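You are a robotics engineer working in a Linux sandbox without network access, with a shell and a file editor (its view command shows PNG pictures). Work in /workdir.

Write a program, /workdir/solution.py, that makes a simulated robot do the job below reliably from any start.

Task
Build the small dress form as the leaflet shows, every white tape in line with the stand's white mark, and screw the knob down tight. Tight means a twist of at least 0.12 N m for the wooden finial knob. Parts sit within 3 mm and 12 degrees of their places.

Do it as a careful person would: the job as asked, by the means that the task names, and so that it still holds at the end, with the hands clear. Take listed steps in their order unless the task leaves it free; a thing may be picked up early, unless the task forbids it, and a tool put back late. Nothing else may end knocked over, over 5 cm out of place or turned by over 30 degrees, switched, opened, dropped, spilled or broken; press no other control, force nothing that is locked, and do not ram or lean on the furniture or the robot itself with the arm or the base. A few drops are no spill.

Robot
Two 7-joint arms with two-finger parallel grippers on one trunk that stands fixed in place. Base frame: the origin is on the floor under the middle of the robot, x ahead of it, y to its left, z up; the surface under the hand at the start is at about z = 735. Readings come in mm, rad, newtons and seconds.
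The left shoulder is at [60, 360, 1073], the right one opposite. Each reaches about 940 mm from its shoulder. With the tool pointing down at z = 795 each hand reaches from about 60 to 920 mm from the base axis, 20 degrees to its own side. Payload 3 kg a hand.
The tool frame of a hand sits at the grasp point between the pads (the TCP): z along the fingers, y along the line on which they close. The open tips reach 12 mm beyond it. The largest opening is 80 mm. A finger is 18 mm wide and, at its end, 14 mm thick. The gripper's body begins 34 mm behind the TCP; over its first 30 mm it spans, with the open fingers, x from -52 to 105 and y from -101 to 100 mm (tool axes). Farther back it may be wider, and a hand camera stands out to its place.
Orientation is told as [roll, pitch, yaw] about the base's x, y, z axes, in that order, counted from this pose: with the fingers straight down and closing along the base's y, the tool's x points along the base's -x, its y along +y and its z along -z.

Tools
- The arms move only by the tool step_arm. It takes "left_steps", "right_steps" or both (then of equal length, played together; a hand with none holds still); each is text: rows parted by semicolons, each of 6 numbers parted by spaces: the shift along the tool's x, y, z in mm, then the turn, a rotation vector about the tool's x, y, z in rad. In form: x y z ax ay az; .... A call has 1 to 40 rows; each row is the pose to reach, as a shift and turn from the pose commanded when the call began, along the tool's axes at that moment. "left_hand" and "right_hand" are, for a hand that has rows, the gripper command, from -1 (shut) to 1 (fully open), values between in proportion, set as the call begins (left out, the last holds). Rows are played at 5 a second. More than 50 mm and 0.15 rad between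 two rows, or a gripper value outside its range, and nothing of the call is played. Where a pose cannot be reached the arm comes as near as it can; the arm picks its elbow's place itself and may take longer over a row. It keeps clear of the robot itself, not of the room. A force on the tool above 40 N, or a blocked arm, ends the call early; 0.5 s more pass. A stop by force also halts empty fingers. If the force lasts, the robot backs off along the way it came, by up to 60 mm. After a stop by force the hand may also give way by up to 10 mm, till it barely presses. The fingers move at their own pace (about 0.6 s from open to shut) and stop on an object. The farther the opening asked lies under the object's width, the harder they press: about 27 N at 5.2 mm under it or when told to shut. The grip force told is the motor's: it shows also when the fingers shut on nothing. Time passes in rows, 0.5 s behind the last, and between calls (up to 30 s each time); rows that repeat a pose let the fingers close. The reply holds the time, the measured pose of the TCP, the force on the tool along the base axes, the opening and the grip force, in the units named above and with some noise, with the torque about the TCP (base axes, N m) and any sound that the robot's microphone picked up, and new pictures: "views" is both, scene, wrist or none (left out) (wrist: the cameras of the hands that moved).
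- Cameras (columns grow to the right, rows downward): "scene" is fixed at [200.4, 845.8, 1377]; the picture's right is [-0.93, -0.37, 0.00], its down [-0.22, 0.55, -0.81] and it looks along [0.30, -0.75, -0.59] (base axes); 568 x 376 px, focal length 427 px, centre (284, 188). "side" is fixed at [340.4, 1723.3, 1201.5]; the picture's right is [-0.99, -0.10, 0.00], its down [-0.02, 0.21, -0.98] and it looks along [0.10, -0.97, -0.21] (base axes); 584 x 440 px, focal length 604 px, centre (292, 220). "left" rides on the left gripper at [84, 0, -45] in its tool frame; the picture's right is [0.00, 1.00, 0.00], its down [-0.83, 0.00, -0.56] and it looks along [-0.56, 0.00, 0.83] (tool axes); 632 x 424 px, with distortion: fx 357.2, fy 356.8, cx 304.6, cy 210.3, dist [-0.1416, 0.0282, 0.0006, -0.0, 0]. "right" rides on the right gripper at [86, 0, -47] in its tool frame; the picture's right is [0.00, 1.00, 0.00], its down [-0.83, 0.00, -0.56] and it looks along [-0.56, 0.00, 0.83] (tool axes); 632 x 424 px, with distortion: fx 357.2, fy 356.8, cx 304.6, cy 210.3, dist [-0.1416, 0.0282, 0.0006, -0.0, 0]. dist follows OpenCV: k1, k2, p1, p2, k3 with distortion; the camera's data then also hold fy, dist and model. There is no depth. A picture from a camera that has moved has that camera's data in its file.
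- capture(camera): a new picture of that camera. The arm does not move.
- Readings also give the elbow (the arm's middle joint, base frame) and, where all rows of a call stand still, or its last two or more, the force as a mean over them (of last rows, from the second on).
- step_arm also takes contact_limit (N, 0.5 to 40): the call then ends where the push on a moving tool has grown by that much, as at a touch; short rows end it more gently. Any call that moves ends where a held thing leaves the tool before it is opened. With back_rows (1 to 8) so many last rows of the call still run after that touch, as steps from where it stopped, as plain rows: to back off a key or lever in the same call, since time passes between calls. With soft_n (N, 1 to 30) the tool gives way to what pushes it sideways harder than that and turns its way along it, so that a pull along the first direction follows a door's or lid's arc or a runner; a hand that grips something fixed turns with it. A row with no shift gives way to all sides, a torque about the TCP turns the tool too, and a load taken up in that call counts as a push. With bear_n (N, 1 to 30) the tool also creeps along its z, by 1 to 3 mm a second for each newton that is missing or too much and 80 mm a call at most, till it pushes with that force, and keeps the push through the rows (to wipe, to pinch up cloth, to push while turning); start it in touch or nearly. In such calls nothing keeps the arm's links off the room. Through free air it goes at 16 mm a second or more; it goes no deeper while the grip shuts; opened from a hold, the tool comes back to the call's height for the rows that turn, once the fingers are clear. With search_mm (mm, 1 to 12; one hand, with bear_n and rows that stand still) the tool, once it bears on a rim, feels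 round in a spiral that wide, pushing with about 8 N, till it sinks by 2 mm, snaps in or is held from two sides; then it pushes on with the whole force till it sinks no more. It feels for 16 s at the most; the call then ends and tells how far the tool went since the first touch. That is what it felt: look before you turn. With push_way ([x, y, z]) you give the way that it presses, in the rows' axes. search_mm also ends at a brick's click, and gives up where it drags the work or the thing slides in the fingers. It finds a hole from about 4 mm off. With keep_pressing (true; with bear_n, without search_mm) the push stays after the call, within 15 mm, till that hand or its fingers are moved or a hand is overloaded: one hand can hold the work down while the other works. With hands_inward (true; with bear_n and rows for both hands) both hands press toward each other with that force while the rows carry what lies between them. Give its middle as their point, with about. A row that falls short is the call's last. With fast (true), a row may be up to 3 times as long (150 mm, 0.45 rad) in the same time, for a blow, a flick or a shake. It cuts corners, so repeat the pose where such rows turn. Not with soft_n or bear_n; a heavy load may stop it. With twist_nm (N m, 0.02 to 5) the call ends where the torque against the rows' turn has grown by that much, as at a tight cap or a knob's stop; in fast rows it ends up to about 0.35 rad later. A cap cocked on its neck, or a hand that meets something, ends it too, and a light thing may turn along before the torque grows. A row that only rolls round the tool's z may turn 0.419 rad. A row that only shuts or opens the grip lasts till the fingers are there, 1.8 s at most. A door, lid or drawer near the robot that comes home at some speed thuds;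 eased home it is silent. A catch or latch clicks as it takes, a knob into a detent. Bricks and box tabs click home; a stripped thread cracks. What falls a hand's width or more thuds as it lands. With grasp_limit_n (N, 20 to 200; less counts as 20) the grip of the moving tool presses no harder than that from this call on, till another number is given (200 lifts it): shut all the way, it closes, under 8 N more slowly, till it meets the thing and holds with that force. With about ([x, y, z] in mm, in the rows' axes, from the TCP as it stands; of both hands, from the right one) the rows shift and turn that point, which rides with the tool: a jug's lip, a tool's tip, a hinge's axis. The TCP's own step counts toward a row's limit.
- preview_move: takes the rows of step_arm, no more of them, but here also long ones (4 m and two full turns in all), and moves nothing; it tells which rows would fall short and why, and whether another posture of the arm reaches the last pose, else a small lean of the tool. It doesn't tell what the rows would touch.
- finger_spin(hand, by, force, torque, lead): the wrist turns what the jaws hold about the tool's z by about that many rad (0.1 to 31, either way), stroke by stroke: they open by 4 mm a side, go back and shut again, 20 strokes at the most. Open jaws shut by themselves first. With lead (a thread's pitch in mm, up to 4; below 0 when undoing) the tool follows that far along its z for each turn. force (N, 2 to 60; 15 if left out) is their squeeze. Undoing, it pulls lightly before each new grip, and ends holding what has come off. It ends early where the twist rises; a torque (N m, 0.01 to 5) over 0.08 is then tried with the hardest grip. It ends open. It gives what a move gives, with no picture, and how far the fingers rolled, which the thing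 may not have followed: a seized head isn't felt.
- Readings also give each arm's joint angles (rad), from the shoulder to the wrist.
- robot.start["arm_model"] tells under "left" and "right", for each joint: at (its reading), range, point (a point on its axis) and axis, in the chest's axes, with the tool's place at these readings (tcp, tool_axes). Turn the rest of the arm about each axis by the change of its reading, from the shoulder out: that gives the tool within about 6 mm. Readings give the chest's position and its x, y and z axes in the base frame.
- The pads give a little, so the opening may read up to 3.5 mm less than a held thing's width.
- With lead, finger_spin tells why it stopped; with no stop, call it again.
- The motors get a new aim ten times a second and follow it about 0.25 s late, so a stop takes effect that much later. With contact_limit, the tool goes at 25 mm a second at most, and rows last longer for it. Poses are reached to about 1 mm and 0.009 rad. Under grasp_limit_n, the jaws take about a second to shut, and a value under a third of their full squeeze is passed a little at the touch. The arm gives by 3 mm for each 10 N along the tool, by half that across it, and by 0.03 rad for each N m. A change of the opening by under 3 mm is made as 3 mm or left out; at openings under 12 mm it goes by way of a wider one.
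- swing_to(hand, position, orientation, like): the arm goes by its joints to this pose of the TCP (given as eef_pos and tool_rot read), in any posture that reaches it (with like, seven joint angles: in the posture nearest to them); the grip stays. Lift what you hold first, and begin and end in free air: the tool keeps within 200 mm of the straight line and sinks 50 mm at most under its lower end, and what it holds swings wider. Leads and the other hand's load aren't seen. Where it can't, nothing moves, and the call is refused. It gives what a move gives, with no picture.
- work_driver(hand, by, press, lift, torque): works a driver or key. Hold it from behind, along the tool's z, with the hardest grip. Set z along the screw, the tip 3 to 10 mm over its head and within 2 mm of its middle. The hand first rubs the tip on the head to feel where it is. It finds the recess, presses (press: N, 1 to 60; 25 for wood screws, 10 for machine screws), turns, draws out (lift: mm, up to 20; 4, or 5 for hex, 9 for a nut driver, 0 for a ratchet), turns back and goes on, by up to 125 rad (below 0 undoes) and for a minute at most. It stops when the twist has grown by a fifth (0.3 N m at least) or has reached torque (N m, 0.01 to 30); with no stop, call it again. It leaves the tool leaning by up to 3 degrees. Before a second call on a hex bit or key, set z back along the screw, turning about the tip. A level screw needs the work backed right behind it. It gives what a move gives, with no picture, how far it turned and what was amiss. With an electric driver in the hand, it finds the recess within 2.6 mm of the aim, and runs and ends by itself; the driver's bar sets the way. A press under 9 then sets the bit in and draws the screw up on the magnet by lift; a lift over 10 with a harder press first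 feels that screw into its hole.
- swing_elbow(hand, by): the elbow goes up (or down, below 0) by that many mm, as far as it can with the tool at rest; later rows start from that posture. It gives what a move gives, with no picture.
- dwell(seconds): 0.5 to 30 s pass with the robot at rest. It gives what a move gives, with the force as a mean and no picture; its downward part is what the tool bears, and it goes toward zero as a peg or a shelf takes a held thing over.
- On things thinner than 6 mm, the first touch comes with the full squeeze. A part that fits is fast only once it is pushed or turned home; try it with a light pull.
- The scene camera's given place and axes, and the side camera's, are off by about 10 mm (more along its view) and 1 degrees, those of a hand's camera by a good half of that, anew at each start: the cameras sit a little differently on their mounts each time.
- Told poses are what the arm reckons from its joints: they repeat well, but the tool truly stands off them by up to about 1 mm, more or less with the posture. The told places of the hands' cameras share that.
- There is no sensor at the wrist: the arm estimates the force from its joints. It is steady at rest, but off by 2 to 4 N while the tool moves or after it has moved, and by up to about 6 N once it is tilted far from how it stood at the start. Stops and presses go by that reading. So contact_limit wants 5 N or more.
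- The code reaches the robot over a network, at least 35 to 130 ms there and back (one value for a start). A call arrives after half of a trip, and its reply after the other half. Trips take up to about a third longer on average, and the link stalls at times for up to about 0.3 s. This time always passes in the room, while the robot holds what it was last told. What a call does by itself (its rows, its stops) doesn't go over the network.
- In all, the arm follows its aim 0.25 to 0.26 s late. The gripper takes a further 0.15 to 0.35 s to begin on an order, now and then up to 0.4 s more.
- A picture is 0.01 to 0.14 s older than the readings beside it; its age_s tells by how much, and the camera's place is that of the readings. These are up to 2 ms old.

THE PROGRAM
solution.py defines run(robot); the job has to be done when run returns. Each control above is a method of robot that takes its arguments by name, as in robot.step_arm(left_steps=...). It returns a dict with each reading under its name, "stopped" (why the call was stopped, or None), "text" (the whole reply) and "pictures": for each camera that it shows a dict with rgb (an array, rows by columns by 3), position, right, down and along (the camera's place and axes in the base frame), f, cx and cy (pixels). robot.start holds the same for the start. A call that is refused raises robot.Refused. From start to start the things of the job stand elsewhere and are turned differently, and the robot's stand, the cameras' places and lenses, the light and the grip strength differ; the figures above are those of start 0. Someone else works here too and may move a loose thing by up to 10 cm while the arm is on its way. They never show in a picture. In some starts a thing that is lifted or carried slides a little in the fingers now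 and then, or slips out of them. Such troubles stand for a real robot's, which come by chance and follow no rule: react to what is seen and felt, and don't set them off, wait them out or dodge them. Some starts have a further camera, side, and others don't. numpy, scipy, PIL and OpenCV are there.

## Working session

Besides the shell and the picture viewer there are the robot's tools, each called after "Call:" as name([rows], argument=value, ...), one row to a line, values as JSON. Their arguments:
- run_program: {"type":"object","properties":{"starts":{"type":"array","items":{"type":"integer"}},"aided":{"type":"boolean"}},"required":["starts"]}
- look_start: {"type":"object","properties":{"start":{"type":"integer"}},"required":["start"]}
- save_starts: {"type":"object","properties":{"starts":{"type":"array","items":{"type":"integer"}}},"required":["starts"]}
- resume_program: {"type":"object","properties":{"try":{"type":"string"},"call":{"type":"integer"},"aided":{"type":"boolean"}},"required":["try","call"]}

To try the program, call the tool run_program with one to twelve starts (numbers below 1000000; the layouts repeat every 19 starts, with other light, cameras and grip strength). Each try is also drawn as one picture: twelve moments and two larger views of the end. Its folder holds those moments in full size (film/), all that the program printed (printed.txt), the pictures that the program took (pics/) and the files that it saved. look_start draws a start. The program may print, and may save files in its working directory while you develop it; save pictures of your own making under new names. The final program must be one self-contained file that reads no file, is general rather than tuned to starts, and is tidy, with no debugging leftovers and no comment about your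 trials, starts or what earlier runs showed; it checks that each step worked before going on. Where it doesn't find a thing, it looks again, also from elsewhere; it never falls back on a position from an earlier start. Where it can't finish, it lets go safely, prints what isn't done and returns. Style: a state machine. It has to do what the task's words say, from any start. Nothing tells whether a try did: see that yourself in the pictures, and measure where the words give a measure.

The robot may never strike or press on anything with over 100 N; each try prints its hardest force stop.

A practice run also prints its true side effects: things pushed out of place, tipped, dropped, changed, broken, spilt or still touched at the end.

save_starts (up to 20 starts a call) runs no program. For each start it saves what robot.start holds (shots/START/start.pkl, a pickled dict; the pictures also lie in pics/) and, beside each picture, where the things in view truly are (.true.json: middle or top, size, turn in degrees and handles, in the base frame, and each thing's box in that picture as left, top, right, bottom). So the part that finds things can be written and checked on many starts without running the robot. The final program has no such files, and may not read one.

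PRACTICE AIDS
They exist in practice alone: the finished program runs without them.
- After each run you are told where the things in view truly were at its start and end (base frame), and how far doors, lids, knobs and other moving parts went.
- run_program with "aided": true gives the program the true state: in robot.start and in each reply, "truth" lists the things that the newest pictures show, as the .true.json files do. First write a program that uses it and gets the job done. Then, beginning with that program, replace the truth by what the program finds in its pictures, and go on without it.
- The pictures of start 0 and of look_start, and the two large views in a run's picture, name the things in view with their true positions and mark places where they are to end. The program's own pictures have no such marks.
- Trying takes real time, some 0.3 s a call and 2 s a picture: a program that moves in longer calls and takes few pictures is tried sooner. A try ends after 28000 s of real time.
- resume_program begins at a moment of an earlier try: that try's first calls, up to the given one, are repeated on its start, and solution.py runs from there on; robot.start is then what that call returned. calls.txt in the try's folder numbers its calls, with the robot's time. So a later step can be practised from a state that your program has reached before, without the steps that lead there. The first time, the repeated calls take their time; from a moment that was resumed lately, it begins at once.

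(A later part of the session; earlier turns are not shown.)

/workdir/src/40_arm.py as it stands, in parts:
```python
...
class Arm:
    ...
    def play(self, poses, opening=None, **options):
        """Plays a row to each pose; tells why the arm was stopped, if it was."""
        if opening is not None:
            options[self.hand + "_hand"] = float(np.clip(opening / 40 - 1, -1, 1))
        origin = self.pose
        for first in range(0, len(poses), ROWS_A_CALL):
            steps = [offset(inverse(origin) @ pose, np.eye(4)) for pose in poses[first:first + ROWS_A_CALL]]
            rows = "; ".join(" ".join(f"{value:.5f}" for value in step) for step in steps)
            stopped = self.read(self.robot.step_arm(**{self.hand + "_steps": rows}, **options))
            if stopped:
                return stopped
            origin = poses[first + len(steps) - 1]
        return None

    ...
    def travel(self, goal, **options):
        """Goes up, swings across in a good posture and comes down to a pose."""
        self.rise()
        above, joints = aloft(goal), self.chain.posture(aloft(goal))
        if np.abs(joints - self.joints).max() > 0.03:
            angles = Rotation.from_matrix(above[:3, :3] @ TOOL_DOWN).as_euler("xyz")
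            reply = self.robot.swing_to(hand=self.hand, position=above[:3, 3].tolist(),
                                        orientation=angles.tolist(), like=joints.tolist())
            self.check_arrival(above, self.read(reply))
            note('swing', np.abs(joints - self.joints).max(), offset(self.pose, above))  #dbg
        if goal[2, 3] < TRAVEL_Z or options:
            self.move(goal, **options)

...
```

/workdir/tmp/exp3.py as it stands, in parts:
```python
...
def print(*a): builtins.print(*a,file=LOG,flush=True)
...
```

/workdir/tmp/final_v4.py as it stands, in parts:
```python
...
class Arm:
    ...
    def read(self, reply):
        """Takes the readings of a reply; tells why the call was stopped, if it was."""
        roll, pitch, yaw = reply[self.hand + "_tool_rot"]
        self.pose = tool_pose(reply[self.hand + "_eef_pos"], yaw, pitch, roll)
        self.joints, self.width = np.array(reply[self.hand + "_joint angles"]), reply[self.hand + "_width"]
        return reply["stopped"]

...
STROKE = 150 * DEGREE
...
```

```bash
cd /workdir && for s in 1032 1035; do echo == $s; awk '{print $1,$2,$4,$5,$6,$7,$8,$9,$10}' runs/060_start$s/calls.txt | sed 's/ *$//' | tail -n 175 | tr '\n' ';' | sed 's/step_arm/s/g; s/capture/c/g; s/swing_to/W/g'; echo; done; ls runs/060_start1035/pics | tail -30 | tr '\n' ' '
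```

```text
== 1032
287 507.7 s;288 507.8 c;289 508.8 s;290 510.9 s;291 510.9 c;292 514.1 s;293 516.5 s;294 519.8 W;295 521.0 s;296 521.0 c;297 522.3 s;298 524.6 s;299 524.7 c;300 526.7 s;301 528.0 s;302 528.1 c;303 531.2 W;304 535.6 W;305 537.8 s;306 537.8 c;307 538.8 s;308 541.0 s;309 541.0 c;310 544.0 s;311 546.3 s;312 548.5 W;313 549.7 s;314 549.7 c;315 551.0 s;316 553.0 s;317 553.0 c;318 555.0 s;319 556.4 s;320 556.4 c;321 558.6 W;322 563.1 W;323 565.0 s;324 565.1 c;325 566.1 s;326 568.2 s;327 568.3 c;328 571.9 s;329 574.4 s;330 576.4 W;331 577.6 s;332 577.6 c;333 578.9 s;334 580.7 s;335 580.7 c;336 583.1 s;337 584.3 s;338 584.3 c;339 586.8 W;340 590.5 W;341 591.9 s;342 593.9 s;343 593.9 c;344 595.0 s;345 597.5 s;346 601.3 s;347 605.0 W;348 606.2 s;349 607.1 s;350 607.2 c;351 612.0 s;352 612.0 c;353 613.6 s;354 615.8 s;355 618.3 s;356 620.1 s;357 622.6 s;358 624.4 s;359 627.0 s;360 628.7 s;361 631.2 s;362 633.0 s;363 635.8 s;364 637.3 s;365 640.0 s;366 641.5 s;367 644.1 s;368 645.8 s;369 648.4 s;370 650.3 s;371 653.0 s;372 654.7 s;373 657.3 s;374 659.0 s;375 661.6 s;376 663.7 s;377 666.3 s;378 668.2 s;379 670.9 s;380 672.6 s;381 675.2 s;382 676.9 s;383 679.5 s;384 681.4 s;385 684.0 s;386 685.9 s;387 688.6 s;388 690.3 s;389 692.9 s;390 694.6 s;391 697.2 s;392 698.9 s;393 701.5 s;394 703.2 s;395 705.8 s;396 707.5 s;397 710.1 s;398 711.8 s;399 714.4 s;400 715.9 s;401 718.5 s;402 720.2 s;403 722.9 s;404 724.4 s;405 727.0 s;406 731.7 s;407 731.8 c;408 736.5 s;409 736.6 c;410 738.2 s;411 740.0 s;412 742.5 s;413 744.3 s;414 746.8 s;415 748.4 s;416 750.9 s;417 752.5 s;418 755.2 s;419 756.9 s;420 759.5 s;421 761.2 s;422 763.8 s;423 765.5 s;424 768.2 s;425 770.0 s;426 772.7 s;427 774.5 s;428 777.0 s;429 778.8 s;430 781.3 s;431 784.9 s;432 786.6 s;433 789.3 s;434 791.0 s;435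 793.6 s;436 795.5 s;437 798.1 s;438 799.6 s;439 802.2 s;440 804.0 s;441 806.5 s;442 808.0 s;443 810.6 s;444 812.4 s;445 813.4 s;446 815.2 s;447 817.7 s;448 819.5 s;449 820.5 s;450 822.3 s;451 824.9 s;452 826.2 s;453 829.1 s;454 830.3 s;455 832.1 W;456 834.3 s;457 836.5 s;458 839.8 W;459 842.6 W;460 842.6 c;461 845.4 W;
== 1035
358 637.3 s;359 639.8 W;360 641.0 s;361 642.0 s;362 642.1 c;363 646.9 s;364 647.0 c;365 648.7 s;366 650.5 s;367 653.1 s;368 654.9 s;369 657.5 s;370 659.3 s;371 661.9 s;372 663.6 s;373 666.2 s;374 668.0 s;375 670.6 s;376 672.4 s;377 675.0 s;378 676.8 s;379 679.4 s;380 681.0 s;381 683.6 s;382 685.6 s;383 688.2 s;384 690.0 s;385 692.6 s;386 694.4 s;387 697.0 s;388 698.8 s;389 701.5 s;390 703.3 s;391 705.9 s;392 707.7 s;393 710.3 s;394 712.1 s;395 714.7 s;396 716.5 s;397 719.1 s;398 720.9 s;399 723.5 s;400 725.3 s;401 727.9 s;402 729.7 s;403 732.3 s;404 734.1 s;405 736.7 s;406 741.5 s;407 741.6 c;408 746.4 s;409 746.5 c;410 748.2 s;411 750.0 s;412 753.4 s;413 756.0 s;414 758.6 s;415 760.6 s;416 763.2 s;417 764.8 s;418 767.4 s;419 769.2 s;420 772.6 s;421 775.0 s;422 777.5 s;423 779.4 s;424 782.0 s;425 783.6 s;426 786.2 s;427 788.0 s;428 790.6 s;429 792.4 s;430 795.0 s;431 796.6 s;432 799.2 s;433 801.0 s;434 803.6 s;435 805.4 s;436 808.1 s;437 809.9 s;438 812.5 s;439 815.1 s;440 816.9 s;441 818.7 s;442 820.3 s;443 822.9 s;444 824.3 s;445 826.3 s;446 827.5 s;447 831.6 W;448 833.6 s;449 835.9 s;450 839.0 W;451 840.6 s;452 841.8 s;453 845.8 W;454 845.9 c;455 848.4 W;456 848.5 c;457 850.2 W;458 850.3 c;459 852.4 W;460 852.5 c;461 856.0 W;462 859.7 W;463 859.8 c;464 862.2 W;465 862.4 c;466 864.6 W;467 864.8 c;468 867.6 W;469 867.7 c;470 871.0 W;471 875.7 W;472 876.7 s;473 878.7 s;474 878.9 c;475 880.0 s;476 882.8 s;477 885.4 s;478 889.4 W;479 890.6 s;480 891.6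 s;481 891.7 c;482 896.5 s;483 896.6 c;484 898.3 s;485 903.1 s;486 903.2 c;487 908.1 s;488 908.2 c;489 909.8 s;490 911.6 s;491 914.3 s;492 916.1 s;493 918.7 s;494 920.5 s;495 923.1 s;496 924.7 s;497 927.3 s;498 929.1 s;499 931.7 s;500 933.5 s;501 936.2 s;502 939.3 s;503 941.1 s;504 943.7 s;505 945.5 s;506 948.1 s;507 950.0 s;508 952.6 s;509 954.2 s;510 956.8 s;511 958.6 s;512 961.2 s;513 963.0 s;514 965.6 s;515 967.4 s;516 968.3 s;517 970.1 s;518 972.8 s;519 974.6 s;520 975.6 s;521 977.5 s;522 980.1 s;523 981.5 s;524 984.5 s;525 985.7 s;526 987.6 W;527 989.8 s;528 992.0 s;529 995.3 W;530 997.7 W;531 997.8 c;532 1000.0 W;
454_left.json 454_left.png 501_left.json 501_left.png 504_left.json 504_left.png 506_left.json 506_left.png 508_left.json 508_left.png 511_right.json 511_right.png 513_right.json 513_right.png 515_right.json 515_right.png 517_right.json 517_right.png 522_left.json 522_left.png 529_right.json 529_right.png 532_right.json 532_right.png 535_right.json 535_right.png 537_right.json 537_right.png 582_right.json 582_right.png 
```

```bash
cd /workdir && cat src/40_arm.py && cat build.py && grep -n "def note\|def snapshot\|def keep\|def against" -A8 debug_part.py | head -80 && grep -n "def over_knob" -A14 src/50_plan.py && grep -n "def plan_hold" -B12 -A32 src/50_plan.py
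```

```text
# ---------------------------------------------------------------- arms

TRAVEL_Z, PARK_Z = 1090.0, 1280.0
ROW_SHIFT, ROW_TURN, ROWS_A_CALL = 45.0, 0.135, 22
CAMERA_PLACE = np.array([85.0, 0.0, -47.0])
WRIST_INWARD = np.array([1.57, 1.57, 0.75])
REACHED = np.array([2, 2, 2, 0.02, 0.02, 0.02])
GENTLE_GRIP_N, FULL_GRIP_N = 20, 200


class Setback(Exception):
    """A step didn't go as it should."""


def way(start, goal, pace=ROW_SHIFT):
    """Poses a row apart on the straight way from start to goal."""
    step = offset(goal, start)
    count = int(max(norm(step[:3]) / pace, norm(step[3:]) / ROW_TURN)) + 1
    return [nudged(start, share * step) for share in np.arange(1, count + 1) / count]


def aloft(pose):
    """The pose, raised if need be to the height that clears the rod."""
    return at_height(pose, max(pose[2, 3], TRAVEL_Z))


def balls(points, radius):
    return np.c_[points, np.full(len(points), radius)]


class Chain:
    """The joints of an arm, to rehearse moves with."""

    def __init__(self, start, hand):
        model = start["arm_model"][hand]
        chest = frame(start["chest position"], np.array(start["chest axes"]).T)
        self.at, self.limits = np.array(model["at"]), np.array(model["range"])
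        self.points, self.axes = apply(chest, model["point"]), np.array(model["axis"]) @ chest[:3, :3].T
        self.tool = chest @ frame(model["tcp"], np.array(model["tool_axes"]).T)
        self.shoulder = self.points[0]

    def forward(self, joints):
        """A point on each joint's axis, the axes and the tool's pose."""
        moved, points, axes = np.eye(4), [], []
        for point, axis, angle in zip(self.points, self.axes, joints - self.at):
            points.append(apply(moved, point))
            axes.append(moved[:3, :3] @ axis)
            spin = turn(axis * angle)
            moved = moved @ frame(point - spin @ point, spin)
        return np.array(points), np.array(axes), moved @ self.tool

    def toward(self, joints, pose, free=np.ones(7)):
        """The joints after a row to this pose; like the robot's, they move as little as they can."""
        for _ in range(2):
            points, axes, tool = self.forward(joints)
            jacobian = np.c_[np.cross(axes, tool[:3, 3] - points) / 1000, axes].T * free
            miss = offset(pose, tool) * [1e-3, 1e-3, 1e-3, 1, 1, 1]
            joints = joints + jacobian.T @ np.linalg.solve(jacobian @ jacobian.T + 1e-5 * np.eye(6), miss)
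            joints = np.clip(joints, *self.limits.T)
        return joints

    def posture(self, pose):
        """Joints that hold the tool at a pose, pointing down or level, with the elbow straight up."""
        joints, middle = self.at * [0, 1, 0, 1, 0, 1, 1], self.limits[6].mean()
        level = pose[2, 2] > -0.2
        heading = pose[:3, 3] - 200 * level * pose[:3, 2] - self.shoulder
        joints[0] = np.arctan2(heading[1], heading[0]) * self.axes[0, 2]
        if level:
            inward = np.sign(np.cross(heading, pose[:3, 2]) @ self.axes[0])
            joints[4:] = WRIST_INWARD * [inward, 1, inward]
        else:
            twist = yaw_of(pose @ inverse(self.forward(joints)[2])) * self.axes[6, 2]
            joints[6] = np.clip(middle + wrap(joints[6] + twist - middle), *self.limits[6])
        for step in way(self.forward(joints)[2], pose, 80) + [pose]:
            joints = self.toward(joints, step, free=np.arange(7) != 2)
        return joints

    def journey(self, joints, start, goals):
        """The joints, each with the pose that they are meant to reach, on the way from start through the goals.

        Like Arm.travel, the way leads straight up and by a swing to over the first goal; then it goes straight.
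        """
        for pose in way(start, aloft(start)):
            joints = self.toward(joints, pose)
            yield joints, pose
        start = aloft(goals[0])
        swung = self.posture(start)
        yield swung, start
        for share in np.arange(0.1, 1, 0.1):
            yield joints + share * (swung - joints), None
        joints = swung
        for last, goal in zip([start, *goals], goals):
            for pose in way(last, goal):
                joints = self.toward(joints, pose)
                yield joints, pose

    def links(self, joints):
        """Balls (x, y, z, radius) round the elbow, the forearm and the wrist, and the tool's pose."""
        points, axes, tool = self.forward(joints)
        elbow, wrist = points[3], points[5]
        fork = wrist + 0.3 * (elbow - wrist)
        rods = [(elbow, fork, 6, 68), (*apply(tool, [[0, 0, -135], [0, 0, -235]]), 4, 58)]
        rods += [(point - 68 * axis, point + 68 * axis, 4, radius)
                 for point, axis, radius in ((elbow, axes[3], 65), (fork, axes[5], 55), (wrist, axes[5], 62))]
        return np.concatenate([balls(np.linspace(a, b, count), radius) for a, b, count, radius in rods]), tool

    def bulk(self, joints):
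        """Balls round all that the other arm has to keep clear of, from the shoulder to the hand."""
        links, tool = self.links(joints)
        shoulder = self.shoulder + np.outer(np.arange(-120, 121, 60), self.forward(joints)[1][1])
        return np.r_[balls(shoulder, 28), links, balls(apply(tool, box((0, 70), (-60, 0, 60), (-60,))), 60)]


def finger_bodies(width):
    """Corners of the pads and of the slanted fingers behind them, in the tool's frame."""
    for side in (1, -1):
        yield box((-9, 9), (side * width / 2, side * (width / 2 + 14)), (-8, 12))
        yield np.r_[box((-9, 9), (side * width / 2, side * (width / 2 + 14)), (-8,)),
                    box((-11, 11), (side * (width / 2 + 4), side * (width / 2 + 28)), (-36,))]


class Arm:
    """An arm with its gripper and its camera, and its latest readings."""

    def __init__(self, robot, hand):
        self.robot, self.hand, self.side = robot, hand, 1 if hand == "left" else -1
        self.chain, self.camera = Chain(robot.start, hand), Camera()
        self.read(robot.start)
        self.rest_y = self.side * 400

    def read(self, reply):
        """Takes the readings of a reply; tells why the call was stopped, if it was."""
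        roll, pitch, yaw = reply[self.hand + "_tool_rot"]
        self.pose = tool_pose(reply[self.hand + "_eef_pos"], yaw, pitch, roll)
        self.joints, self.width = np.array(reply[self.hand + "_joint angles"]), reply[self.hand + "_width"]
        self.force, self.torque = (np.array(reply[self.hand + name]) for name in ("_wrist_force", "_wrist_torque"))  #dbg
        return reply["stopped"]

    def play(self, poses, opening=None, **options):
        """Plays a row to each pose; tells why the arm was stopped, if it was."""
        if opening is not None:
            options[self.hand + "_hand"] = float(np.clip(opening / 40 - 1, -1, 1))
        origin = self.pose
        for first in range(0, len(poses), ROWS_A_CALL):
            steps = [offset(inverse(origin) @ pose, np.eye(4)) for pose in poses[first:first + ROWS_A_CALL]]
            rows = "; ".join(" ".join(f"{value:.5f}" for value in step) for step in steps)
            stopped = self.read(self.robot.step_arm(**{self.hand + "_steps": rows}, **options))
            if stopped:
                return stopped
            origin = poses[first + len(steps) - 1]
        return None

    def check_arrival(self, goal, stopped):
        miss = offset(self.pose, goal)
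        if stopped or norm(miss[:3]) > 12 or norm(miss[3:]) > 0.08:
            raise Setback(f"the {self.hand} arm didn't get where it should: {stopped or 'out of reach'}")

    def move(self, goal, pace=ROW_SHIFT, **options):
        """Goes straight to a pose that is meant to be free."""
        self.check_arrival(goal, self.play(way(self.pose, goal, pace) + [goal], **options))

    def rise(self):
        """Goes straight up to the height that clears the rod; a stretched arm leans the tool to get there."""
        axis = np.cross(self.pose[:3, 3] - self.chain.shoulder, UP)
        for lean in (0.0, 0.2, 0.2):
            if self.pose[2, 3] < TRAVEL_Z - 3:
                goal = nudged(aloft(self.pose), np.r_[0, 0, 0, lean * axis / norm(axis)])
                if stopped := self.play(way(self.pose, goal) + [goal]):
                    raise Setback(stopped)
        self.check_arrival(aloft(self.pose), None)

    def travel(self, goal, **options):
        """Goes up, swings across in a good posture and comes down to a pose."""
        self.rise()
        above, joints = aloft(goal), self.chain.posture(aloft(goal))
        if np.abs(joints - self.joints).max() > 0.03:
            angles = Rotation.from_matrix(above[:3, :3] @ TOOL_DOWN).as_euler("xyz")
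            reply = self.robot.swing_to(hand=self.hand, position=above[:3, 3].tolist(),
                                        orientation=angles.tolist(), like=joints.tolist())
            self.check_arrival(above, self.read(reply))
            note('swing', np.abs(joints - self.joints).max(), offset(self.pose, above))  #dbg
        if goal[2, 3] < TRAVEL_Z or options:
            self.move(goal, **options)

    def feel(self, goal, limit, pace=4.0):
        """Goes slowly toward a pose; tells whether it touched something."""
        return bool(self.play(way(self.pose, goal, pace), contact_limit=limit))

    def roll(self, angle, **options):
        """Turns the tool about its own z in ten rows."""
        return self.play([self.pose @ upright((0, 0, 0), step) for step in np.arange(1, 11) / 10 * angle], **options)

    def set_fingers(self, opening, rows=3, **options):
        return self.play([self.pose] * rows, opening, **options)

    def shut(self, force=GENTLE_GRIP_N):
        return self.set_fingers(0, rows=8, grasp_limit_n=force)

    @property
    def rest(self):
        return tool_pose((450, self.rest_y, PARK_Z), -self.side * np.pi / 2)

    def park(self):
        self.travel(self.rest)

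    def look(self):
        view = View(self.robot.capture(camera=self.hand)["pictures"][self.hand], self.camera)
        for body in finger_bodies(self.width):
            view.hide(apply(self.pose, body), 4 if self.camera.calibrated else 25)
        return view

    def vantage(self, x, y, yaw, pitch, roll=0.0):
        """The tool's pose that puts the camera high over (x, y); the angles are mirrored for the right arm."""
        pose = tool_pose((x, y, 1207), self.side * yaw * DEGREE, pitch * DEGREE, self.side * roll * DEGREE)
        return pose @ frame(-CAMERA_PLACE)


import glob,sys,re
code=''.join(open(f).read() for f in sorted(glob.glob('/workdir/src/*.py')))
if 'final' in sys.argv: code=''.join(l for l in code.splitlines(True) if not l.rstrip().endswith('#dbg'))
else: code+=open('/workdir/debug_part.py').read()
for extra in sys.argv[1:]:
    if extra.endswith('.pkl'):
        import pickle,os; d=pickle.load(open(extra,'rb')); k=re.search(r'start(\d+)',extra)[1]; d['start']=pickle.load(open(sorted(glob.glob(f'/workdir/runs/*_start{k}/start.pkl'))[-1],'rb')); d['start'].pop('pictures',0)
        if os.environ.get('STATE'): d['state']=os.environ['STATE']
        code+='\nRESUME=pickle.loads(%r)\n'%pickle.dumps(d)
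    if extra.endswith('.py'): code+='\n'+open(extra).read()
open('/workdir/solution.py','w').write(code); compile(code,'solution.py','exec'); print(len(code.splitlines()),'lines')
12:def note(*a): print('%3d %4.0f %4.0f' % (_D['n'], _D['time'], _time.time() - _D['t0']), *map(_f, a), file=_LOG, flush=True)
13-def angles(pose): return np.r_[pose[:3, 3], Rotation.from_matrix(pose[:3, :3] @ TOOL_DOWN).as_euler('xyz')]
14:def against(thing, origin=np.eye(4)):
15-    n = thing.shape.name; t = _D['truth'].get(_TN.get(n, n.replace(' slice', ' felt slice'))); pose = origin @ thing.pose
16-    m = apply(pose, thing.shape.middle); s = '%s %s yaw %.0f tilt %.0f s%.2f' % (n, _f(m), yaw_of(pose) / DEGREE, tilt_of(pose) / DEGREE, thing.support)
17-    if t: s += ' ERR %s %s T%s' % (_f((m - t['centre'])[:2 if n == 'stand' else 3]), '%.1f' % (wrap(yaw_of(pose) - t['yaw'] * DEGREE) / DEGREE) if thing.shape.tape is not None else '', t['tilt'])
18-    return s
19:def keep(view, things):
20-    im = cv2.resize(view.rgb, None, fx=2, fy=2, interpolation=cv2.INTER_CUBIC)[..., ::-1].copy()
21-    for thing in things:
22-        for m in thing.matches:
23-            if m.view is view:
24-                for p, w, e in zip(view.project(thing.place(m.points)), m.weights, misses(m)):
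25-                    cv2.circle(im, tuple(np.round((p * 2 + .5) * 16).astype(int)), 24, (0, 255, 0) if w > .3 and abs(e) < 1.3 else (0, 0, 255), -1, cv2.LINE_AA, 4)
26-    name = 'k%03d_%s.jpg' % (_D['n'], things[0].shape.name.replace(' ', '') if things else ''); cv2.imwrite(name, im[::-1, ::-1]); return name
27-class _Spy:
--
44:def snapshot(b, state):
45-    note(state.name)
46-    th = lambda t: t and (t.shape.name, t.pose, t.support)
47-    p = b.plan
48-    pickle.dump(dict(last=_D.get('last'), n=_D['n'], state=state.name, board=b.board, stand=th(b.stand), held=th(b.held), leaflet=b.leaflet, loose=[th(t) for t in b.loose.values()], stacked=len(b.stacked), holder=b.holder and b.holder.hand, knob=th(b.knob),
49-                     reach=[s.name for s in b.within_reach], plan=p and (p.arm.hand, p.shape.name, *p[2:]), arms=[(a.camera.correction, a.camera.balance, a.camera.calibrated, a.rest_y) for a in b.arms]), open('s%03d.pkl' % _D['n'], 'wb'))
50-def restore(b, d):
51-    b.board, b.leaflet, b.stacked = d['board'], d['leaflet'], ORDER[:d['stacked']]
52-    def th(e):
179:def over_knob(arm, knob, yaw, rise):
180-    """The tool's pose rise mm over its grip on the knob, turned by yaw from the middle of a stroke."""
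181-    return tool_pose(knob[:3, 3] + (GRIP_HEIGHT[KNOB] + rise) * UP, yaw - arm.side * OUTWARD_YAW)
182-
183-
184-def rehearse_hold(hold, stand, surroundings):
185-    """How awkward it is for one arm to take the form's waist and for the other to turn the knob meanwhile."""
186-    holder, goals = hold.arm, way_to_waist(stand.pose @ hold.grip, 20)
187-    cost = surroundings[holder].rehearse(holder, [goals], 80)
188-    if cost == np.inf:
189-        return cost
190-    joints, _ = list(holder.chain.journey(holder.joints, holder.pose, goals))[-1]
191-    turner, around = next((arm, around) for arm, around in surroundings.items() if arm is not holder)
192-    around = Surroundings(around.board, [around.obstacles, holder.chain.links(joints)[0]])
193-    knob = stand.pose @ frame(SEAT[KNOB] * UP)
185-    """How awkward it is for one arm to take the form's waist and for the other to turn the knob meanwhile."""
186-    holder, goals = hold.arm, way_to_waist(stand.pose @ hold.grip, 20)
187-    cost = surroundings[holder].rehearse(holder, [goals], 80)
188-    if cost == np.inf:
189-        return cost
190-    joints, _ = list(holder.chain.journey(holder.joints, holder.pose, goals))[-1]
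191-    turner, around = next((arm, around) for arm, around in surroundings.items() if arm is not holder)
192-    around = Surroundings(around.board, [around.obstacles, holder.chain.links(joints)[0]])
193-    knob = stand.pose @ frame(SEAT[KNOB] * UP)
194-    return cost + around.rehearse(turner, [[over_knob(turner, knob, yaw, 25) for yaw in (-STROKE / 2, STROKE / 2)]], 80)
195-
196-
197:def plan_hold(stand, surroundings, failed):
198-    """The least awkward way to hold the form by its waist from the side; None if there is none.
199-
200-    The pads are best put on its flanks: on its front and back they may shove the thin slice askew.
201-    """
202-    options = []
203-    for arm, spin, skew in itertools.product(surroundings, range(0, 360, 90), (0, 12, -12)):
204-        on_flanks = spin % 180 > 0
205-        grip = tool_pose((SEAT[WAIST] + WAIST.height / 2) * UP, (spin + skew) * DEGREE, 89 * DEGREE)
206-        grip = grip @ frame((0, 0, -4 if on_flanks else -14))
207-        pose = stand.pose @ grip
208-        tried = sum(arm is other and norm(offset(pose, earlier)[3:]) < 0.1 for other, earlier in failed)
209-        options.append((1 + arm.side * pose[1, 2] + 6 * (not on_flanks) + abs(skew) / 5 + 4 * tried, Hold(arm, grip)))
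210-    best, lowest = None, np.inf
211-    for cost, hold in sorted(options, key=lambda option: option[0]):
212-        if cost < lowest:
213-            cost += rehearse_hold(hold, stand, surroundings)
214-            best, lowest = (hold, cost) if cost < lowest else (best, lowest)
215-    return best
216-
```

```bash
cd /workdir && sed -n 1,11p debug_part.py && sed -n 27,43p debug_part.py && sed -n 50,80p debug_part.py
```

```text
# ---- development only
import pickle, time as _time
_LOG = open('log.txt', 'w'); _D = dict(truth={}, n=0, time=0, t0=_time.time())
_TN = {'column': 'turned column', 'neck': 'cream felt neck', 'neck cap': 'brass neck cap', 'knob': 'wooden finial knob', 'stand': 'iron dress form stand'}
def _f(a):
    if isinstance(a, np.ndarray):
        if a.shape == (6,): a = a * [1, 1, 1, 57.3, 57.3, 57.3] if np.abs(a[3:]).max() < 3.2 and not _D.get('raw') else a
        return '[' + ' '.join('%.1f' % v for v in a.ravel()) + ']'
    return '%.2f' % a if isinstance(a, (float, np.floating)) else str(a)
class _Spy:
    def __init__(self, robot): self.robot, self.start, self.Refused = robot, robot.start, robot.Refused; self.take(robot.start); self.calls = open('texts.txt', 'w')
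    def take(self, reply):
        _D['time'] = reply.get('time', _D['time'])
        for t in reply.get('truth', []): _D['truth'][t['name']] = t
    def __getattr__(self, name):
        def call(**kw):
            reply = getattr(self.robot, name)(**kw); _D['n'] += 1; self.take(reply)
            print(_D['n'], name, {k: (v if len(str(v)) < 80 else '%d rows, last %s' % (v.count(';') + 1, v.split(';')[-1]) if isinstance(v, str) else '..') for k, v in kw.items()}, '\n', reply['text'][:1500], file=self.calls, flush=True)
            heard = [l for l in reply['text'].split('\n') if 'heard' in l or 'short' in l]
            if reply.get('stopped') or heard: note('   !', name, reply.get('stopped'), heard)
            if name == 'capture' and kw['camera'] != 'scene':
                pickle.dump(dict(picture=reply['pictures'][kw['camera']], hand=kw['camera'], truth=reply.get('truth'), last=_D.get('last'), cams=[(a.camera.correction, a.camera.balance) for a in _D['b'].arms]), open('p%03d.pkl' % _D['n'], 'wb'))
            elif name != 'capture' and 'left_eef_pos' in reply or 'right_eef_pos' in reply: _D['last'] = {k: v for k, v in reply.items() if k not in ('pictures', 'text', 'truth')}
            return reply
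        return call
_SH = {s.name: s for s in ORDER}
def restore(b, d):
    b.board, b.leaflet, b.stacked = d['board'], d['leaflet'], ORDER[:d['stacked']]
    def th(e):
        if not e: return None
        t = Thing(_SH.get(e[0]) or Stand(b.stacked), e[1], FLAT); t.support = e[2]; return t
    b.stand, b.held, b.loose, b.within_reach = th(d['stand']), th(d['held']), {_SH[e[0]]: th(e) for e in d['loose']}, {_SH[n] for n in d['reach']}
    for a, e in zip(b.arms, d['arms']): a.camera.correction, a.camera.balance, a.camera.calibrated, a.rest_y = e
    b.holder, b.knob = d.get('holder') and b.arms[d['holder'] == 'right'], th(d.get('knob'))
    p = d['plan']; b.plan = p and Plan(b.arms[p[0] == 'right'], _SH[p[1]], *p[2:])
    b.subject = b.plan.shape if b.plan else b.due
    return State[d['state']]
RESUME = None
def run(robot):
    if RESUME: robot.start.setdefault('arm_model', RESUME['start']['arm_model']); [robot.start.setdefault(k, v) for k, v in RESUME['last'].items()]
    else: pickle.dump({k: v for k, v in robot.start.items() if k != 'pictures'}, open('start.pkl', 'wb'))
    b = _D['b'] = Builder(_Spy(robot))
    try:
        if RESUME:
            _D['n'] = RESUME['n']; _D['last'] = RESUME['last']
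            for a in b.arms: a.chain = Chain(RESUME['start'], a.hand)
            state = restore(b, RESUME)
            experiment(b) if 'experiment' in globals() else b.run(state)
        else: b.run()
    finally: note('end')
```

```bash
cd /workdir && python build.py
```

```text
1955 lines
```

Call:
run_program(starts=[1032,1035], aided=true)

```text
start 1032: the program ran to its end; ended at 855 s after 462 calls; force stops 0; side effects: none; picture: runs/061_start1032/film.png
truly, at the start (base frame, mm): iron dress form stand middle [573.0, -58.0, 869.0], turned -90.0 degrees; turned column middle [471.0, -125.0, 761.0], turned 36.0 degrees; purple felt slice middle [476.0, -414.0, 751.0], turned 171.0 degrees; blue felt slice middle [524.0, 363.0, 751.0], turned 15.0 degrees; teal felt slice middle [413.0, -45.0, 751.0], turned 172.0 degrees; green felt slice middle [633.0, 98.0, 751.0], turned 137.0 degrees; yellow felt slice middle [447.0, -507.0, 750.0], turned -132.0 degrees; orange felt slice middle [460.0, 108.0, 751.0], turned 36.0 degrees; red felt slice middle [402.0, 290.0, 751.0], turned -39.0 degrees; pink felt slice middle [622.0, -423.0, 752.0], turned -58.0 degrees; cream felt neck middle [361.0, -160.0, 749.0], turned 156.0 degrees; brass neck cap middle [573.0, -160.0, 746.0], turned 55.0 degrees; wooden finial knob middle [377.0, -372.0, 756.0], turned 8.0 degrees; dress form project board middle [528.0, -58.0, 738.0], turned -90.0 degrees; dress form leaflet middle [869.0, 93.0, 868.0], turned -83.0 degrees
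truly, at the end (base frame, mm): iron dress form stand middle [574.0, -59.0, 869.0], turned -94.0 degrees; turned column middle [574.0, -58.0, 779.0], turned 85.0 degrees; purple felt slice middle [575.0, -59.0, 809.0], turned -94.0 degrees; blue felt slice middle [575.0, -59.0, 829.0], turned -96.0 degrees; teal felt slice middle [575.0, -59.0, 849.0], turned -94.0 degrees; green felt slice middle [573.0, -59.0, 869.0], turned -94.0 degrees; yellow felt slice middle [570.0, -59.0, 889.0], turned -96.0 degrees; orange felt slice middle [569.0, -59.0, 909.0], turned -94.0 degrees; red felt slice middle [569.0, -59.0, 929.0], turned -94.0 degrees; pink felt slice middle [572.0, -59.0, 950.0], turned -94.0 degrees; cream felt neck middle [574.0, -59.0, 969.0], turned 69.0 degrees; brass neck cap middle [574.0, -59.0, 982.0], turned -60.0 degrees; wooden finial knob middle [574.0, -59.0, 1003.0], turned 1.0 degrees
neck cap: it was set aside to be taken anew
knob: it was set aside to be taken anew
column: on the stand
purple slice: it isn't where it was
purple slice: on the stand
blue slice: on the stand
teal slice: on the stand
green slice: on the stand
yellow slice: on the stand
orange slice: on the stand
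red slice: on the stand
pink slice: on the stand
neck: on the stand
neck cap: on the stand
knob: on the stand
knob: tight
The dress form is built.

start 1035: the program ran to its end; ended at 877 s after 473 calls; force stops 0; side effects: none; picture: runs/061_start1035/film.png
truly, at the start (base frame, mm): iron dress form stand middle [470.0, 40.0, 869.0], turned -90.0 degrees; turned column middle [304.0, -15.0, 761.0], turned -158.0 degrees; purple felt slice middle [475.0, -188.0, 751.0], turned 64.0 degrees; blue felt slice middle [472.0, 400.0, 751.0], turned -74.0 degrees; teal felt slice middle [337.0, -323.0, 751.0], turned -33.0 degrees; green felt slice middle [543.0, 172.0, 751.0], turned -125.0 degrees; yellow felt slice middle [282.0, -225.0, 751.0], turned -134.0 degrees; orange felt slice middle [306.0, 258.0, 751.0], turned 84.0 degrees; red felt slice middle [303.0, 406.0, 751.0], turned -21.0 degrees; pink felt slice middle [595.0, -173.0, 752.0], turned -33.0 degrees; cream felt neck middle [299.0, 56.0, 749.0], turned -134.0 degrees; brass neck cap middle [388.0, 204.0, 746.0], turned 77.0 degrees; wooden finial knob middle [283.0, 109.0, 756.0], turned 126.0 degrees; dress form leaflet middle [723.0, 137.0, 868.0], turned -90.0 degrees
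truly, at the end (base frame, mm): iron dress form stand middle [468.0, 39.0, 869.0], turned -92.0 degrees; turned column middle [468.0, 39.0, 779.0], turned -120.0 degrees; purple felt slice middle [469.0, 39.0, 809.0], turned -92.0 degrees; blue felt slice middle [469.0, 39.0, 829.0], turned -92.0 degrees; teal felt slice middle [469.0, 39.0, 849.0], turned -95.0 degrees; green felt slice middle [468.0, 39.0, 869.0], turned -92.0 degrees; yellow felt slice middle [464.0, 39.0, 889.0], turned -91.0 degrees; orange felt slice middle [463.0, 39.0, 909.0], turned -91.0 degrees; red felt slice middle [463.0, 39.0, 929.0], turned -93.0 degrees; pink felt slice middle [466.0, 39.0, 950.0], turned -93.0 degrees; cream felt neck middle [468.0, 39.0, 969.0], turned -115.0 degrees; brass neck cap middle [468.0, 39.0, 982.0], turned 82.0 degrees; wooden finial knob middle [468.0, 39.0, 1003.0], turned -143.0 degrees
teal slice: it was set aside to be taken anew
green slice: it was set aside to be taken anew
red slice: it was set aside to be taken anew
pink slice: it was set aside to be taken anew
column: on the stand
purple slice: on the stand
blue slice: on the stand
teal slice: on the stand
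green slice: on the stand
yellow slice: on the stand
orange slice: on the stand
red slice: on the stand
pink slice: on the stand
neck: on the stand
neck cap: on the stand
knob: on the stand
knob: tight
The dress form is built.
```

```bash
cd /workdir && for s in 1032 1035; do echo == $s; sed -n '/STEADY_FORM/,$p' runs/061_start$s/log.txt | cut -c1-150; done
cat > solution.py <<'E'
def run(robot):
    print(robot.start["text"][:1800])
    print(robot.dwell(seconds=1)["text"][:1200])
E
```

```text
== 1032
340  600  515 STEADY_FORM
340  600  515 hold left [1.0 -0.0 -0.0] [0.0 1.0 -0.0]
341  603  516 swing 0.13 [-0.1 0.1 0.4 0.0 -0.1 -0.2]
344  607  519 stand stand [573.3 -58.7 751.3] yaw -90 tilt 0 s0.84 ERR [0.3 -0.7] 0.1 T0 mark 0.76 k344_stand.jpg
347  615  527 waist 54.60 asked 51.80 [-1.9 0.6 0.5] [35.0 30.0 -12.0]
348  618  537 swing 0.02 [-0.1 0.1 0.1 0.1 -0.1 -0.0]
349  620  539 SCREW
353  625  553 knob knob [572.3 -58.6 1008.3] yaw -90 tilt 0 s0.70 ERR [-0.7 -0.6 0.3]  T0 merit 0.70 gap 5.70 k353_knob.jpg
353  625  553 check 0.81
356  631  567 stroke False -0.16 25.70 [3.1 1.0 -1.3]
360  640  592 stroke False 0.00 25.90 [2.2 -0.9 -0.1]
364  649  614 stroke False -0.04 26.10 [2.1 -0.6 -0.2]
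368  658  636 stroke False 0.02 25.90 [3.1 -0.6 -0.6]
372  666  660 stroke False -0.03 25.90 [3.2 1.9 -0.1]
376  675  691 stroke False -0.13 25.90 [2.7 0.2 -0.4]
380  683  721 stroke False -0.24 25.70 [1.2 1.0 -1.4]
384  692  756 stroke False 0.20 25.90 [3.8 -0.9 0.4]
388  700  794 stroke False -0.11 25.90 [2.7 0.0 -0.5]
392  709  829 stroke False -0.06 25.70 [2.4 1.8 -0.3]
396  717  862 stroke False 0.04 25.90 [3.0 0.6 -0.7]
400  726  900 stroke False -0.03 25.70 [3.0 0.2 -0.4]
402  730  915 TIGHTEN
406  740  948 knob knob [573.5 -59.7 1004.2] yaw -90 tilt 0 s0.58 ERR [-0.5 -1.7 0.2]  T0 merit 0.58 gap 1.61 k406_knob.jpg
406  740  948 check 0.87
409  746  974 stroke False 0.06 25.90 [1.8 3.8 -0.4]
413  754 1013 stroke False -0.02 26.00 [1.7 4.4 0.3]
417  763 1047 stroke False -0.13 26.00 [-0.7 0.6 0.0]
421  771 1082 stroke False -0.02 25.90 [-1.1 2.2 -0.7]
425  780 1113 stroke False 0.24 26.10 [0.2 2.3 0.2]
429  788 1145 stroke False 0.27 26.00 [-0.1 1.4 0.9]
434  800 1192 stroke False 0.23 25.90 [0.6 3.3 1.4]
438  808 1229 stroke False 0.18 26.00 [0.9 2.5 0.8]
442  817 1260 stroke False 0.29 26.10 [-1.5 1.2 -0.1]
446  824 1284    ! step_arm stopped in row 3 (right hand): the torque grew by the amount asked; the commanded pose is now the measured one []
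446  824 1284 stroke True 0.06 25.70 [1.7 1.1 -0.2]
450  831 1306    ! step_arm stopped in row 3 (right hand): the torque grew by the amount asked; the commanded pose is now the measured one []
450  831 1306 stroke True -0.04 25.90 [1.0 -0.1 -0.9]
452  835 1321 RELEASE
456  842 1334 swing 0.03 [0.7 0.5 0.3 -0.1 -0.1 0.1]
459  850 1338 swing 0.01 [0.2 0.2 0.5 -0.0 -0.1 -0.1]
460  853 1340 swing 0.02 [-0.2 -0.7 0.1 0.0 0.1 0.2]
462  855 1342 swing 0.03 [-0.1 -1.9 0.2 0.0 -0.3 0.0]
462  855 1342 stand stand [572.7 -59.2 750.0] yaw -94 tilt 0 s0.68 ERR [-1.3 -0.2] -0.2 T0 mark 0.75 k462_stand.jpg
462  855 1342 seat knob [0.3 -0.2 0.2 -0.0 0.3 -0.4] merit 0.97 k462_knob.jpg
462  855 1342 end
== 1035
351  616  516 STEADY_FORM
351  616  516 hold right [1.0 -0.0 -0.0] [0.0 1.0 -0.0]
352  620  518 swing 0.06 [-0.2 0.7 0.3 0.1 0.0 0.1]
355  624  520 stand stand [469.4 39.2 750.4] yaw -90 tilt 0 s0.85 ERR [-0.6 -0.8] -0.0 T0 mark 0.79 k355_stand.jpg
358  631  528 waist 54.00 asked 51.80 [1.2 1.5 -2.6] [-30.0 12.0 20.0]
359  634  535 swing 0.05 [-0.3 -0.0 -0.1 0.1 0.2 0.1]
360  635  537 SCREW
364  641  551 knob knob [470.4 40.3 1008.0] yaw -90 tilt 0 s0.84 ERR [0.4 0.3 0.0]  T0 merit 0.84 gap 5.42 k364_knob.jpg
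364  641  551 check 0.90
367  647  567 stroke False 0.00 25.60 [1.5 -0.9 2.3]
371  656  590 stroke False 0.00 25.80 [1.4 -0.3 0.8]
375  664  613 stroke False -0.06 26.00 [1.3 -0.9 1.0]
379  673  635 stroke False -0.10 25.80 [1.5 -0.3 1.1]
383  682  657 stroke False -0.05 25.80 [-1.0 -1.6 1.3]
387  690  686 stroke False -0.08 26.00 [1.8 0.1 1.7]
391  699  719 stroke False -0.10 25.60 [-1.5 0.2 2.0]
395  708  752 stroke False -0.09 25.80 [0.5 -1.4 1.2]
399  717  791 stroke False -0.08 26.00 [-0.3 -1.3 2.7]
403  726  828 stroke False -0.01 25.60 [1.2 -0.4 1.9]
407  734  862 stroke False -0.13 25.60 [0.7 1.4 2.4]
409  739  877 TIGHTEN
413  749  913 knob knob [470.4 40.3 1004.4] yaw -90 tilt 0 s0.88 ERR [0.4 0.3 0.4]  T0 merit 0.88 gap 1.78 k413_knob.jpg
413  749  913 check 0.92
416  755  935 stroke False -0.06 26.00 [-0.8 -3.2 1.6]
420  764  972 stroke False -0.04 25.80 [-1.0 -1.7 1.9]
424  772 1011 stroke False -0.08 25.80 [-2.5 -2.5 2.8]
428  782 1044 stroke False 0.01 26.00 [1.5 -2.4 2.3]
432  790 1076 stroke False -0.19 25.80 [0.6 -2.8 2.2]
436  799 1106 stroke False 0.05 25.80 [-1.0 -1.0 1.8]
440  808 1138 stroke False 0.03 26.00 [0.5 -3.2 2.5]
445  819 1182 stroke False 0.09 25.80 [2.7 -2.9 2.1]
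449  828 1213 stroke False -0.01 26.00 [1.1 -1.5 2.6]
453  837 1245 stroke False 0.00 26.00 [0.5 -1.6 0.1]
457  844 1271    ! step_arm stopped in row 2 (left hand): the torque grew by the amount asked; the commanded pose is now the measured one []
457  844 1271 stroke True -0.14 25.80 [-0.9 -2.7 2.7]
461  851 1292    ! step_arm stopped in row 2 (left hand): the torque grew by the amount asked; the commanded pose is now the measured one []
461  851 1292 stroke True -0.05 25.80 [-2.6 -2.3 2.1]
463  855 1305 RELEASE
467  864 1316 swing 0.01 [-0.2 -0.2 0.0 0.1 -0.2 0.3]
470  872 1320 swing 0.03 [0.0 0.3 0.4 0.1 -0.1 -0.0]
471  874 1321 swing 0.03 [0.1 -0.7 -0.2 0.1 0.1 -0.4]
473  877 1324 swing 0.02 [0.0 -0.2 0.1 -0.1 -0.1 0.0]
473  877 1324 stand stand [468.3 39.2 750.0] yaw -92 tilt 0 s0.70 ERR [0.3 0.2] -0.2 T0 mark 0.74 k473_stand.jpg
473  877 1324 seat knob [0.2 0.2 0.5 -0.3 0.0 0.4] merit 0.90 k473_knob.jpg
473  877 1324 end
```

Call:
resume_program(try="060_start1035", call=439)

```text
start 1035: the program ran to its end; ended at 817 s after 1 calls; force stops 0; side effects: df green is still touched; picture: runs/062_start1035/film.png
truly, at the start (base frame, mm): iron dress form stand middle [470.0, 40.0, 869.0], turned -90.0 degrees; turned column middle [304.0, -15.0, 761.0], turned -158.0 degrees; purple felt slice middle [475.0, -188.0, 751.0], turned 64.0 degrees; blue felt slice middle [472.0, 400.0, 751.0], turned -74.0 degrees; teal felt slice middle [337.0, -323.0, 751.0], turned -33.0 degrees; green felt slice middle [543.0, 172.0, 751.0], turned -125.0 degrees; yellow felt slice middle [282.0, -225.0, 751.0], turned -134.0 degrees; orange felt slice middle [306.0, 258.0, 751.0], turned 84.0 degrees; red felt slice middle [303.0, 406.0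, 751.0], turned -21.0 degrees; pink felt slice middle [595.0, -173.0, 752.0], turned -33.0 degrees; cream felt neck middle [299.0, 56.0, 749.0], turned -134.0 degrees; brass neck cap middle [388.0, 204.0, 746.0], turned 77.0 degrees; wooden finial knob middle [283.0, 109.0, 756.0], turned 126.0 degrees; dress form leaflet middle [723.0, 137.0, 868.0], turned -90.0 degrees
truly, at the end (base frame, mm): iron dress form stand middle [469.0, 39.0, 869.0], turned -92.0 degrees; turned column middle [469.0, 39.0, 779.0], turned -125.0 degrees; purple felt slice middle [471.0, 39.0, 809.0], turned -94.0 degrees; blue felt slice middle [471.0, 39.0, 829.0], turned -91.0 degrees; teal felt slice middle [470.0, 38.0, 848.0], turned -91.0 degrees; green felt slice middle [469.0, 38.0, 868.0], turned -91.0 degrees; yellow felt slice middle [465.0, 39.0, 888.0], turned -91.0 degrees; orange felt slice middle [464.0, 39.0, 908.0], turned -91.0 degrees; red felt slice middle [464.0, 39.0, 928.0], turned -93.0 degrees; pink felt slice middle [467.0, 39.0, 949.0], turned -91.0 degrees; cream felt neck middle [469.0, 39.0, 968.0], turned 67.0 degrees; brass neck cap middle [469.0, 39.0, 982.0], turned 85.0 degrees; wooden finial knob middle [469.0, 39.0, 1003.0], turned -120.0 degrees; dress form project board middle [425.0, 40.0, 738.0], turned -90.0 degrees; dress form leaflet middle [723.0, 137.0, 868.0], turned -90.0 degrees
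time: 815.1
left_eef_pos: [470.7, 39.8, 1007.5]
left_tool_rot: [0.0, -0.004, -0.056]
left_wrist_force: [0.2, 1.1, 1.8]
left_mean force: [0.17, 1.07, 1.81]
left_wrist_torque: [-0.06, 0.03, -0.08]
left_width: 38.8
left_gripper_force: 0.1
left_joint angles: [0.326, -0.005, 0.335, 2.25, 0.0, 0.895, 0.607]
left_elbow: [123.0, 309.9, 1389.1]
right_eef_pos: [464.6, 39.3, 868.0]
right_tool_rot: [-0.085, 1.555, 3.047]
right_wrist_force: [-2.6, -3.1, -3.2]
right_mean force: [-1.98, -1.92, -3.57]
right_wrist_torque: [-0.23, -0.03, 0.64]
right_width: 50.4
right_gripper_force: 43.1
right_joint angles: [1.121, 0.552, -0.035, 2.293, -2.016, 1.407, -0.258]
right_elbow: [164.9, -148.9, 1299.0]
right joints allow a turn about the tool's z of: [2.443, -3.316]
chest position: [0.1, -0.0, 1073.1]
chest axes: [[1.0, 0.0, -0.0001], [0.0, 1.0, 0.0], [0.0001, 0.0, 1.0]]
time: 816.7
left_eef_pos: [470.7, 39.8, 1007.5]
left_tool_rot: [0.0, -0.004, -0.056]
left_wrist_force: [0.2, 1.1, 1.8]
left_mean force: [0.19, 1.08, 1.81]
left_wrist_torque: [-0.06, 0.03, -0.08]
left_width: 38.8
left_gripper_force: 0.0
left_joint angles: [0.326, -0.005, 0.335, 2.25, 0.0, 0.895, 0.607]
left_elbow: [123.0, 309.9, 1389.1]
right_eef_pos: [464.4, 39.2, 868.0]
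right_tool_rot: [-0.098, 1.555, 3.036]
right_wrist_force: [-2.5, -1.4, -4.5]
right_mean force: [-2.84, -2.26, -3.54]
right_wrist_torque: [-0.25, -0.27, 0.55]
right_width: 50.2
right_gripper_force: 42.2
right_joint angles: [1.121, 0.552, -0.033, 2.293, -2.014, 1.407, -0.258]
right_elbow: [164.9, -148.9, 1299.0]
chest position: [-0.0, -0.0, 1073.1]
chest axes: [[1.0, 0.0, 0.0], [0.0, 1.0, 0.0], [0.0, 0.0, 1.0]]
```

```bash
cd /workdir && grep -n "^STROKE\|STROKE =" src/*.py && cat > tmp/exp_grip.py <<'E'
import numpy as np
LIMIT = None
def run(robot):
    def rows(a): return "; ".join(f"0 0 0 0 0 {a*k/10:.4f}" for k in range(1, 11))
    still = "; ".join(["0 0 0 0 0 0"] * 4)
    def show(tag, r): print(tag, r["stopped"], "R", r["right_wrist_force"], r["right_width"], r["right_gripper_force"], r["right_eef_pos"], "L", r["left_wrist_force"], r["left_wrist_torque"][2])
    if LIMIT: show("limit", robot.step_arm(right_steps=still + "; " + still, right_hand=-1, grasp_limit_n=LIMIT))
    for i in range(4):
        show("shut", robot.step_arm(left_steps=still, left_hand=-1, grasp_limit_n=200))
        r0 = robot.step_arm(left_steps=rows(STROKE)); show("roll", r0)
        r = robot.step_arm(left_steps=still, left_hand=-0.03)
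        back = ((r["left_tool_rot"][2] - (-0.056)) + np.pi) % (2 * np.pi) - np.pi
        robot.step_arm(left_steps=rows(back))
E
python - <<'E'
import re
s=open('/workdir/tmp/final_v4.py').read()
print(re.findall(r'.*STROKE.* = .*',s))
E
```

```text
src/50_plan.py:12:STROKE = 150 * DEGREE
src/60_job.py:35:SINK_A_STROKE = 0.8 * STROKE / (2 * np.pi)
['STROKE = 150 * DEGREE', 'SINK_A_STROKE = 0.8 * STROKE / (2 * np.pi)']
```

```bash
cd /workdir && (echo "STROKE = 2.618"; cat tmp/exp_grip.py) > solution.py
```

```text
(no output)
```

Call:
resume_program(try="060_start1035", call=439)

```text
start 1035: the program ran to its end; ended at 850 s after 16 calls; force stops 0; side effects: df green is still touched; picture: runs/063_start1035/film.png
truly, at the start (base frame, mm): iron dress form stand middle [470.0, 40.0, 869.0], turned -90.0 degrees; turned column middle [304.0, -15.0, 761.0], turned -158.0 degrees; purple felt slice middle [475.0, -188.0, 751.0], turned 64.0 degrees; blue felt slice middle [472.0, 400.0, 751.0], turned -74.0 degrees; teal felt slice middle [337.0, -323.0, 751.0], turned -33.0 degrees; green felt slice middle [543.0, 172.0, 751.0], turned -125.0 degrees; yellow felt slice middle [282.0, -225.0, 751.0], turned -134.0 degrees; orange felt slice middle [306.0, 258.0, 751.0], turned 84.0 degrees; red felt slice middle [303.0, 406.0, 751.0], turned -21.0 degrees; pink felt slice middle [595.0, -173.0, 752.0], turned -33.0 degrees; cream felt neck middle [299.0, 56.0, 749.0], turned -134.0 degrees; brass neck cap middle [388.0, 204.0, 746.0], turned 77.0 degrees; wooden finial knob middle [283.0, 109.0, 756.0], turned 126.0 degrees; dress form leaflet middle [723.0, 137.0, 868.0], turned -90.0 degrees
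truly, at the end (base frame, mm): iron dress form stand middle [469.0, 39.0, 869.0], turned -92.0 degrees; turned column middle [469.0, 39.0, 779.0], turned -126.0 degrees; purple felt slice middle [471.0, 39.0, 809.0], turned -94.0 degrees; blue felt slice middle [471.0, 39.0, 829.0], turned -91.0 degrees; teal felt slice middle [470.0, 39.0, 848.0], turned -92.0 degrees; green felt slice middle [469.0, 38.0, 868.0], turned -91.0 degrees; yellow felt slice middle [465.0, 39.0, 888.0], turned -92.0 degrees; orange felt slice middle [464.0, 39.0, 908.0], turned -91.0 degrees; red felt slice middle [464.0, 39.0, 928.0], turned -93.0 degrees; pink felt slice middle [467.0, 39.0, 949.0], turned -92.0 degrees; cream felt neck middle [469.0, 39.0, 968.0], turned 66.0 degrees; brass neck cap middle [469.0, 39.0, 982.0], turned 83.0 degrees; wooden finial knob middle [469.0, 39.0, 1003.0], turned -120.0 degrees; dress form project board middle [425.0, 40.0, 738.0], turned -90.0 degrees; dress form leaflet middle [723.0, 137.0, 868.0], turned -90.0 degrees
shut None R [-1.5, -0.3, -3.2] 50.2 42.3 [464.6, 39.4, 868.2] L [0.6, -1.7, 2.5] 0.02
roll None R [-0.9, -0.3, -2.4] 50.2 42.5 [464.6, 39.1, 868.2] L [0.0, -1.8, 1.3] 0.07
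shut None R [-0.3, -1.9, -1.7] 50.2 42.3 [465.0, 39.3, 868.3] L [-1.1, -0.9, 3.2] 0.07
roll None R [-2.6, -1.4, -2.6] 50.2 42.4 [465.0, 39.6, 868.2] L [-1.8, -2.6, 1.7] 0.01
shut None R [-1.8, -1.9, -2.4] 50.2 42.2 [464.7, 39.4, 868.1] L [0.6, -2.2, 2.7] -0.02
roll None R [-2.8, 0.2, -2.1] 50.4 42.9 [464.9, 39.7, 868.3] L [0.1, -2.4, 0.4] 0.23
shut None R [-2.1, -1.3, -2.2] 50.2 42.5 [464.9, 39.4, 868.3] L [-1.9, -3.8, 0.6] 0.0
roll None R [-0.8, 0.4, -2.2] 50.2 43.0 [465.1, 39.7, 868.3] L [-0.2, 0.1, 1.5] 0.21
```

```bash
cd /workdir && python build.py final && cmp solution.py tmp/final_v4.py && cmp solution.py runs/060_start1030/solution.py && echo same
```

```text
1858 lines
same
```

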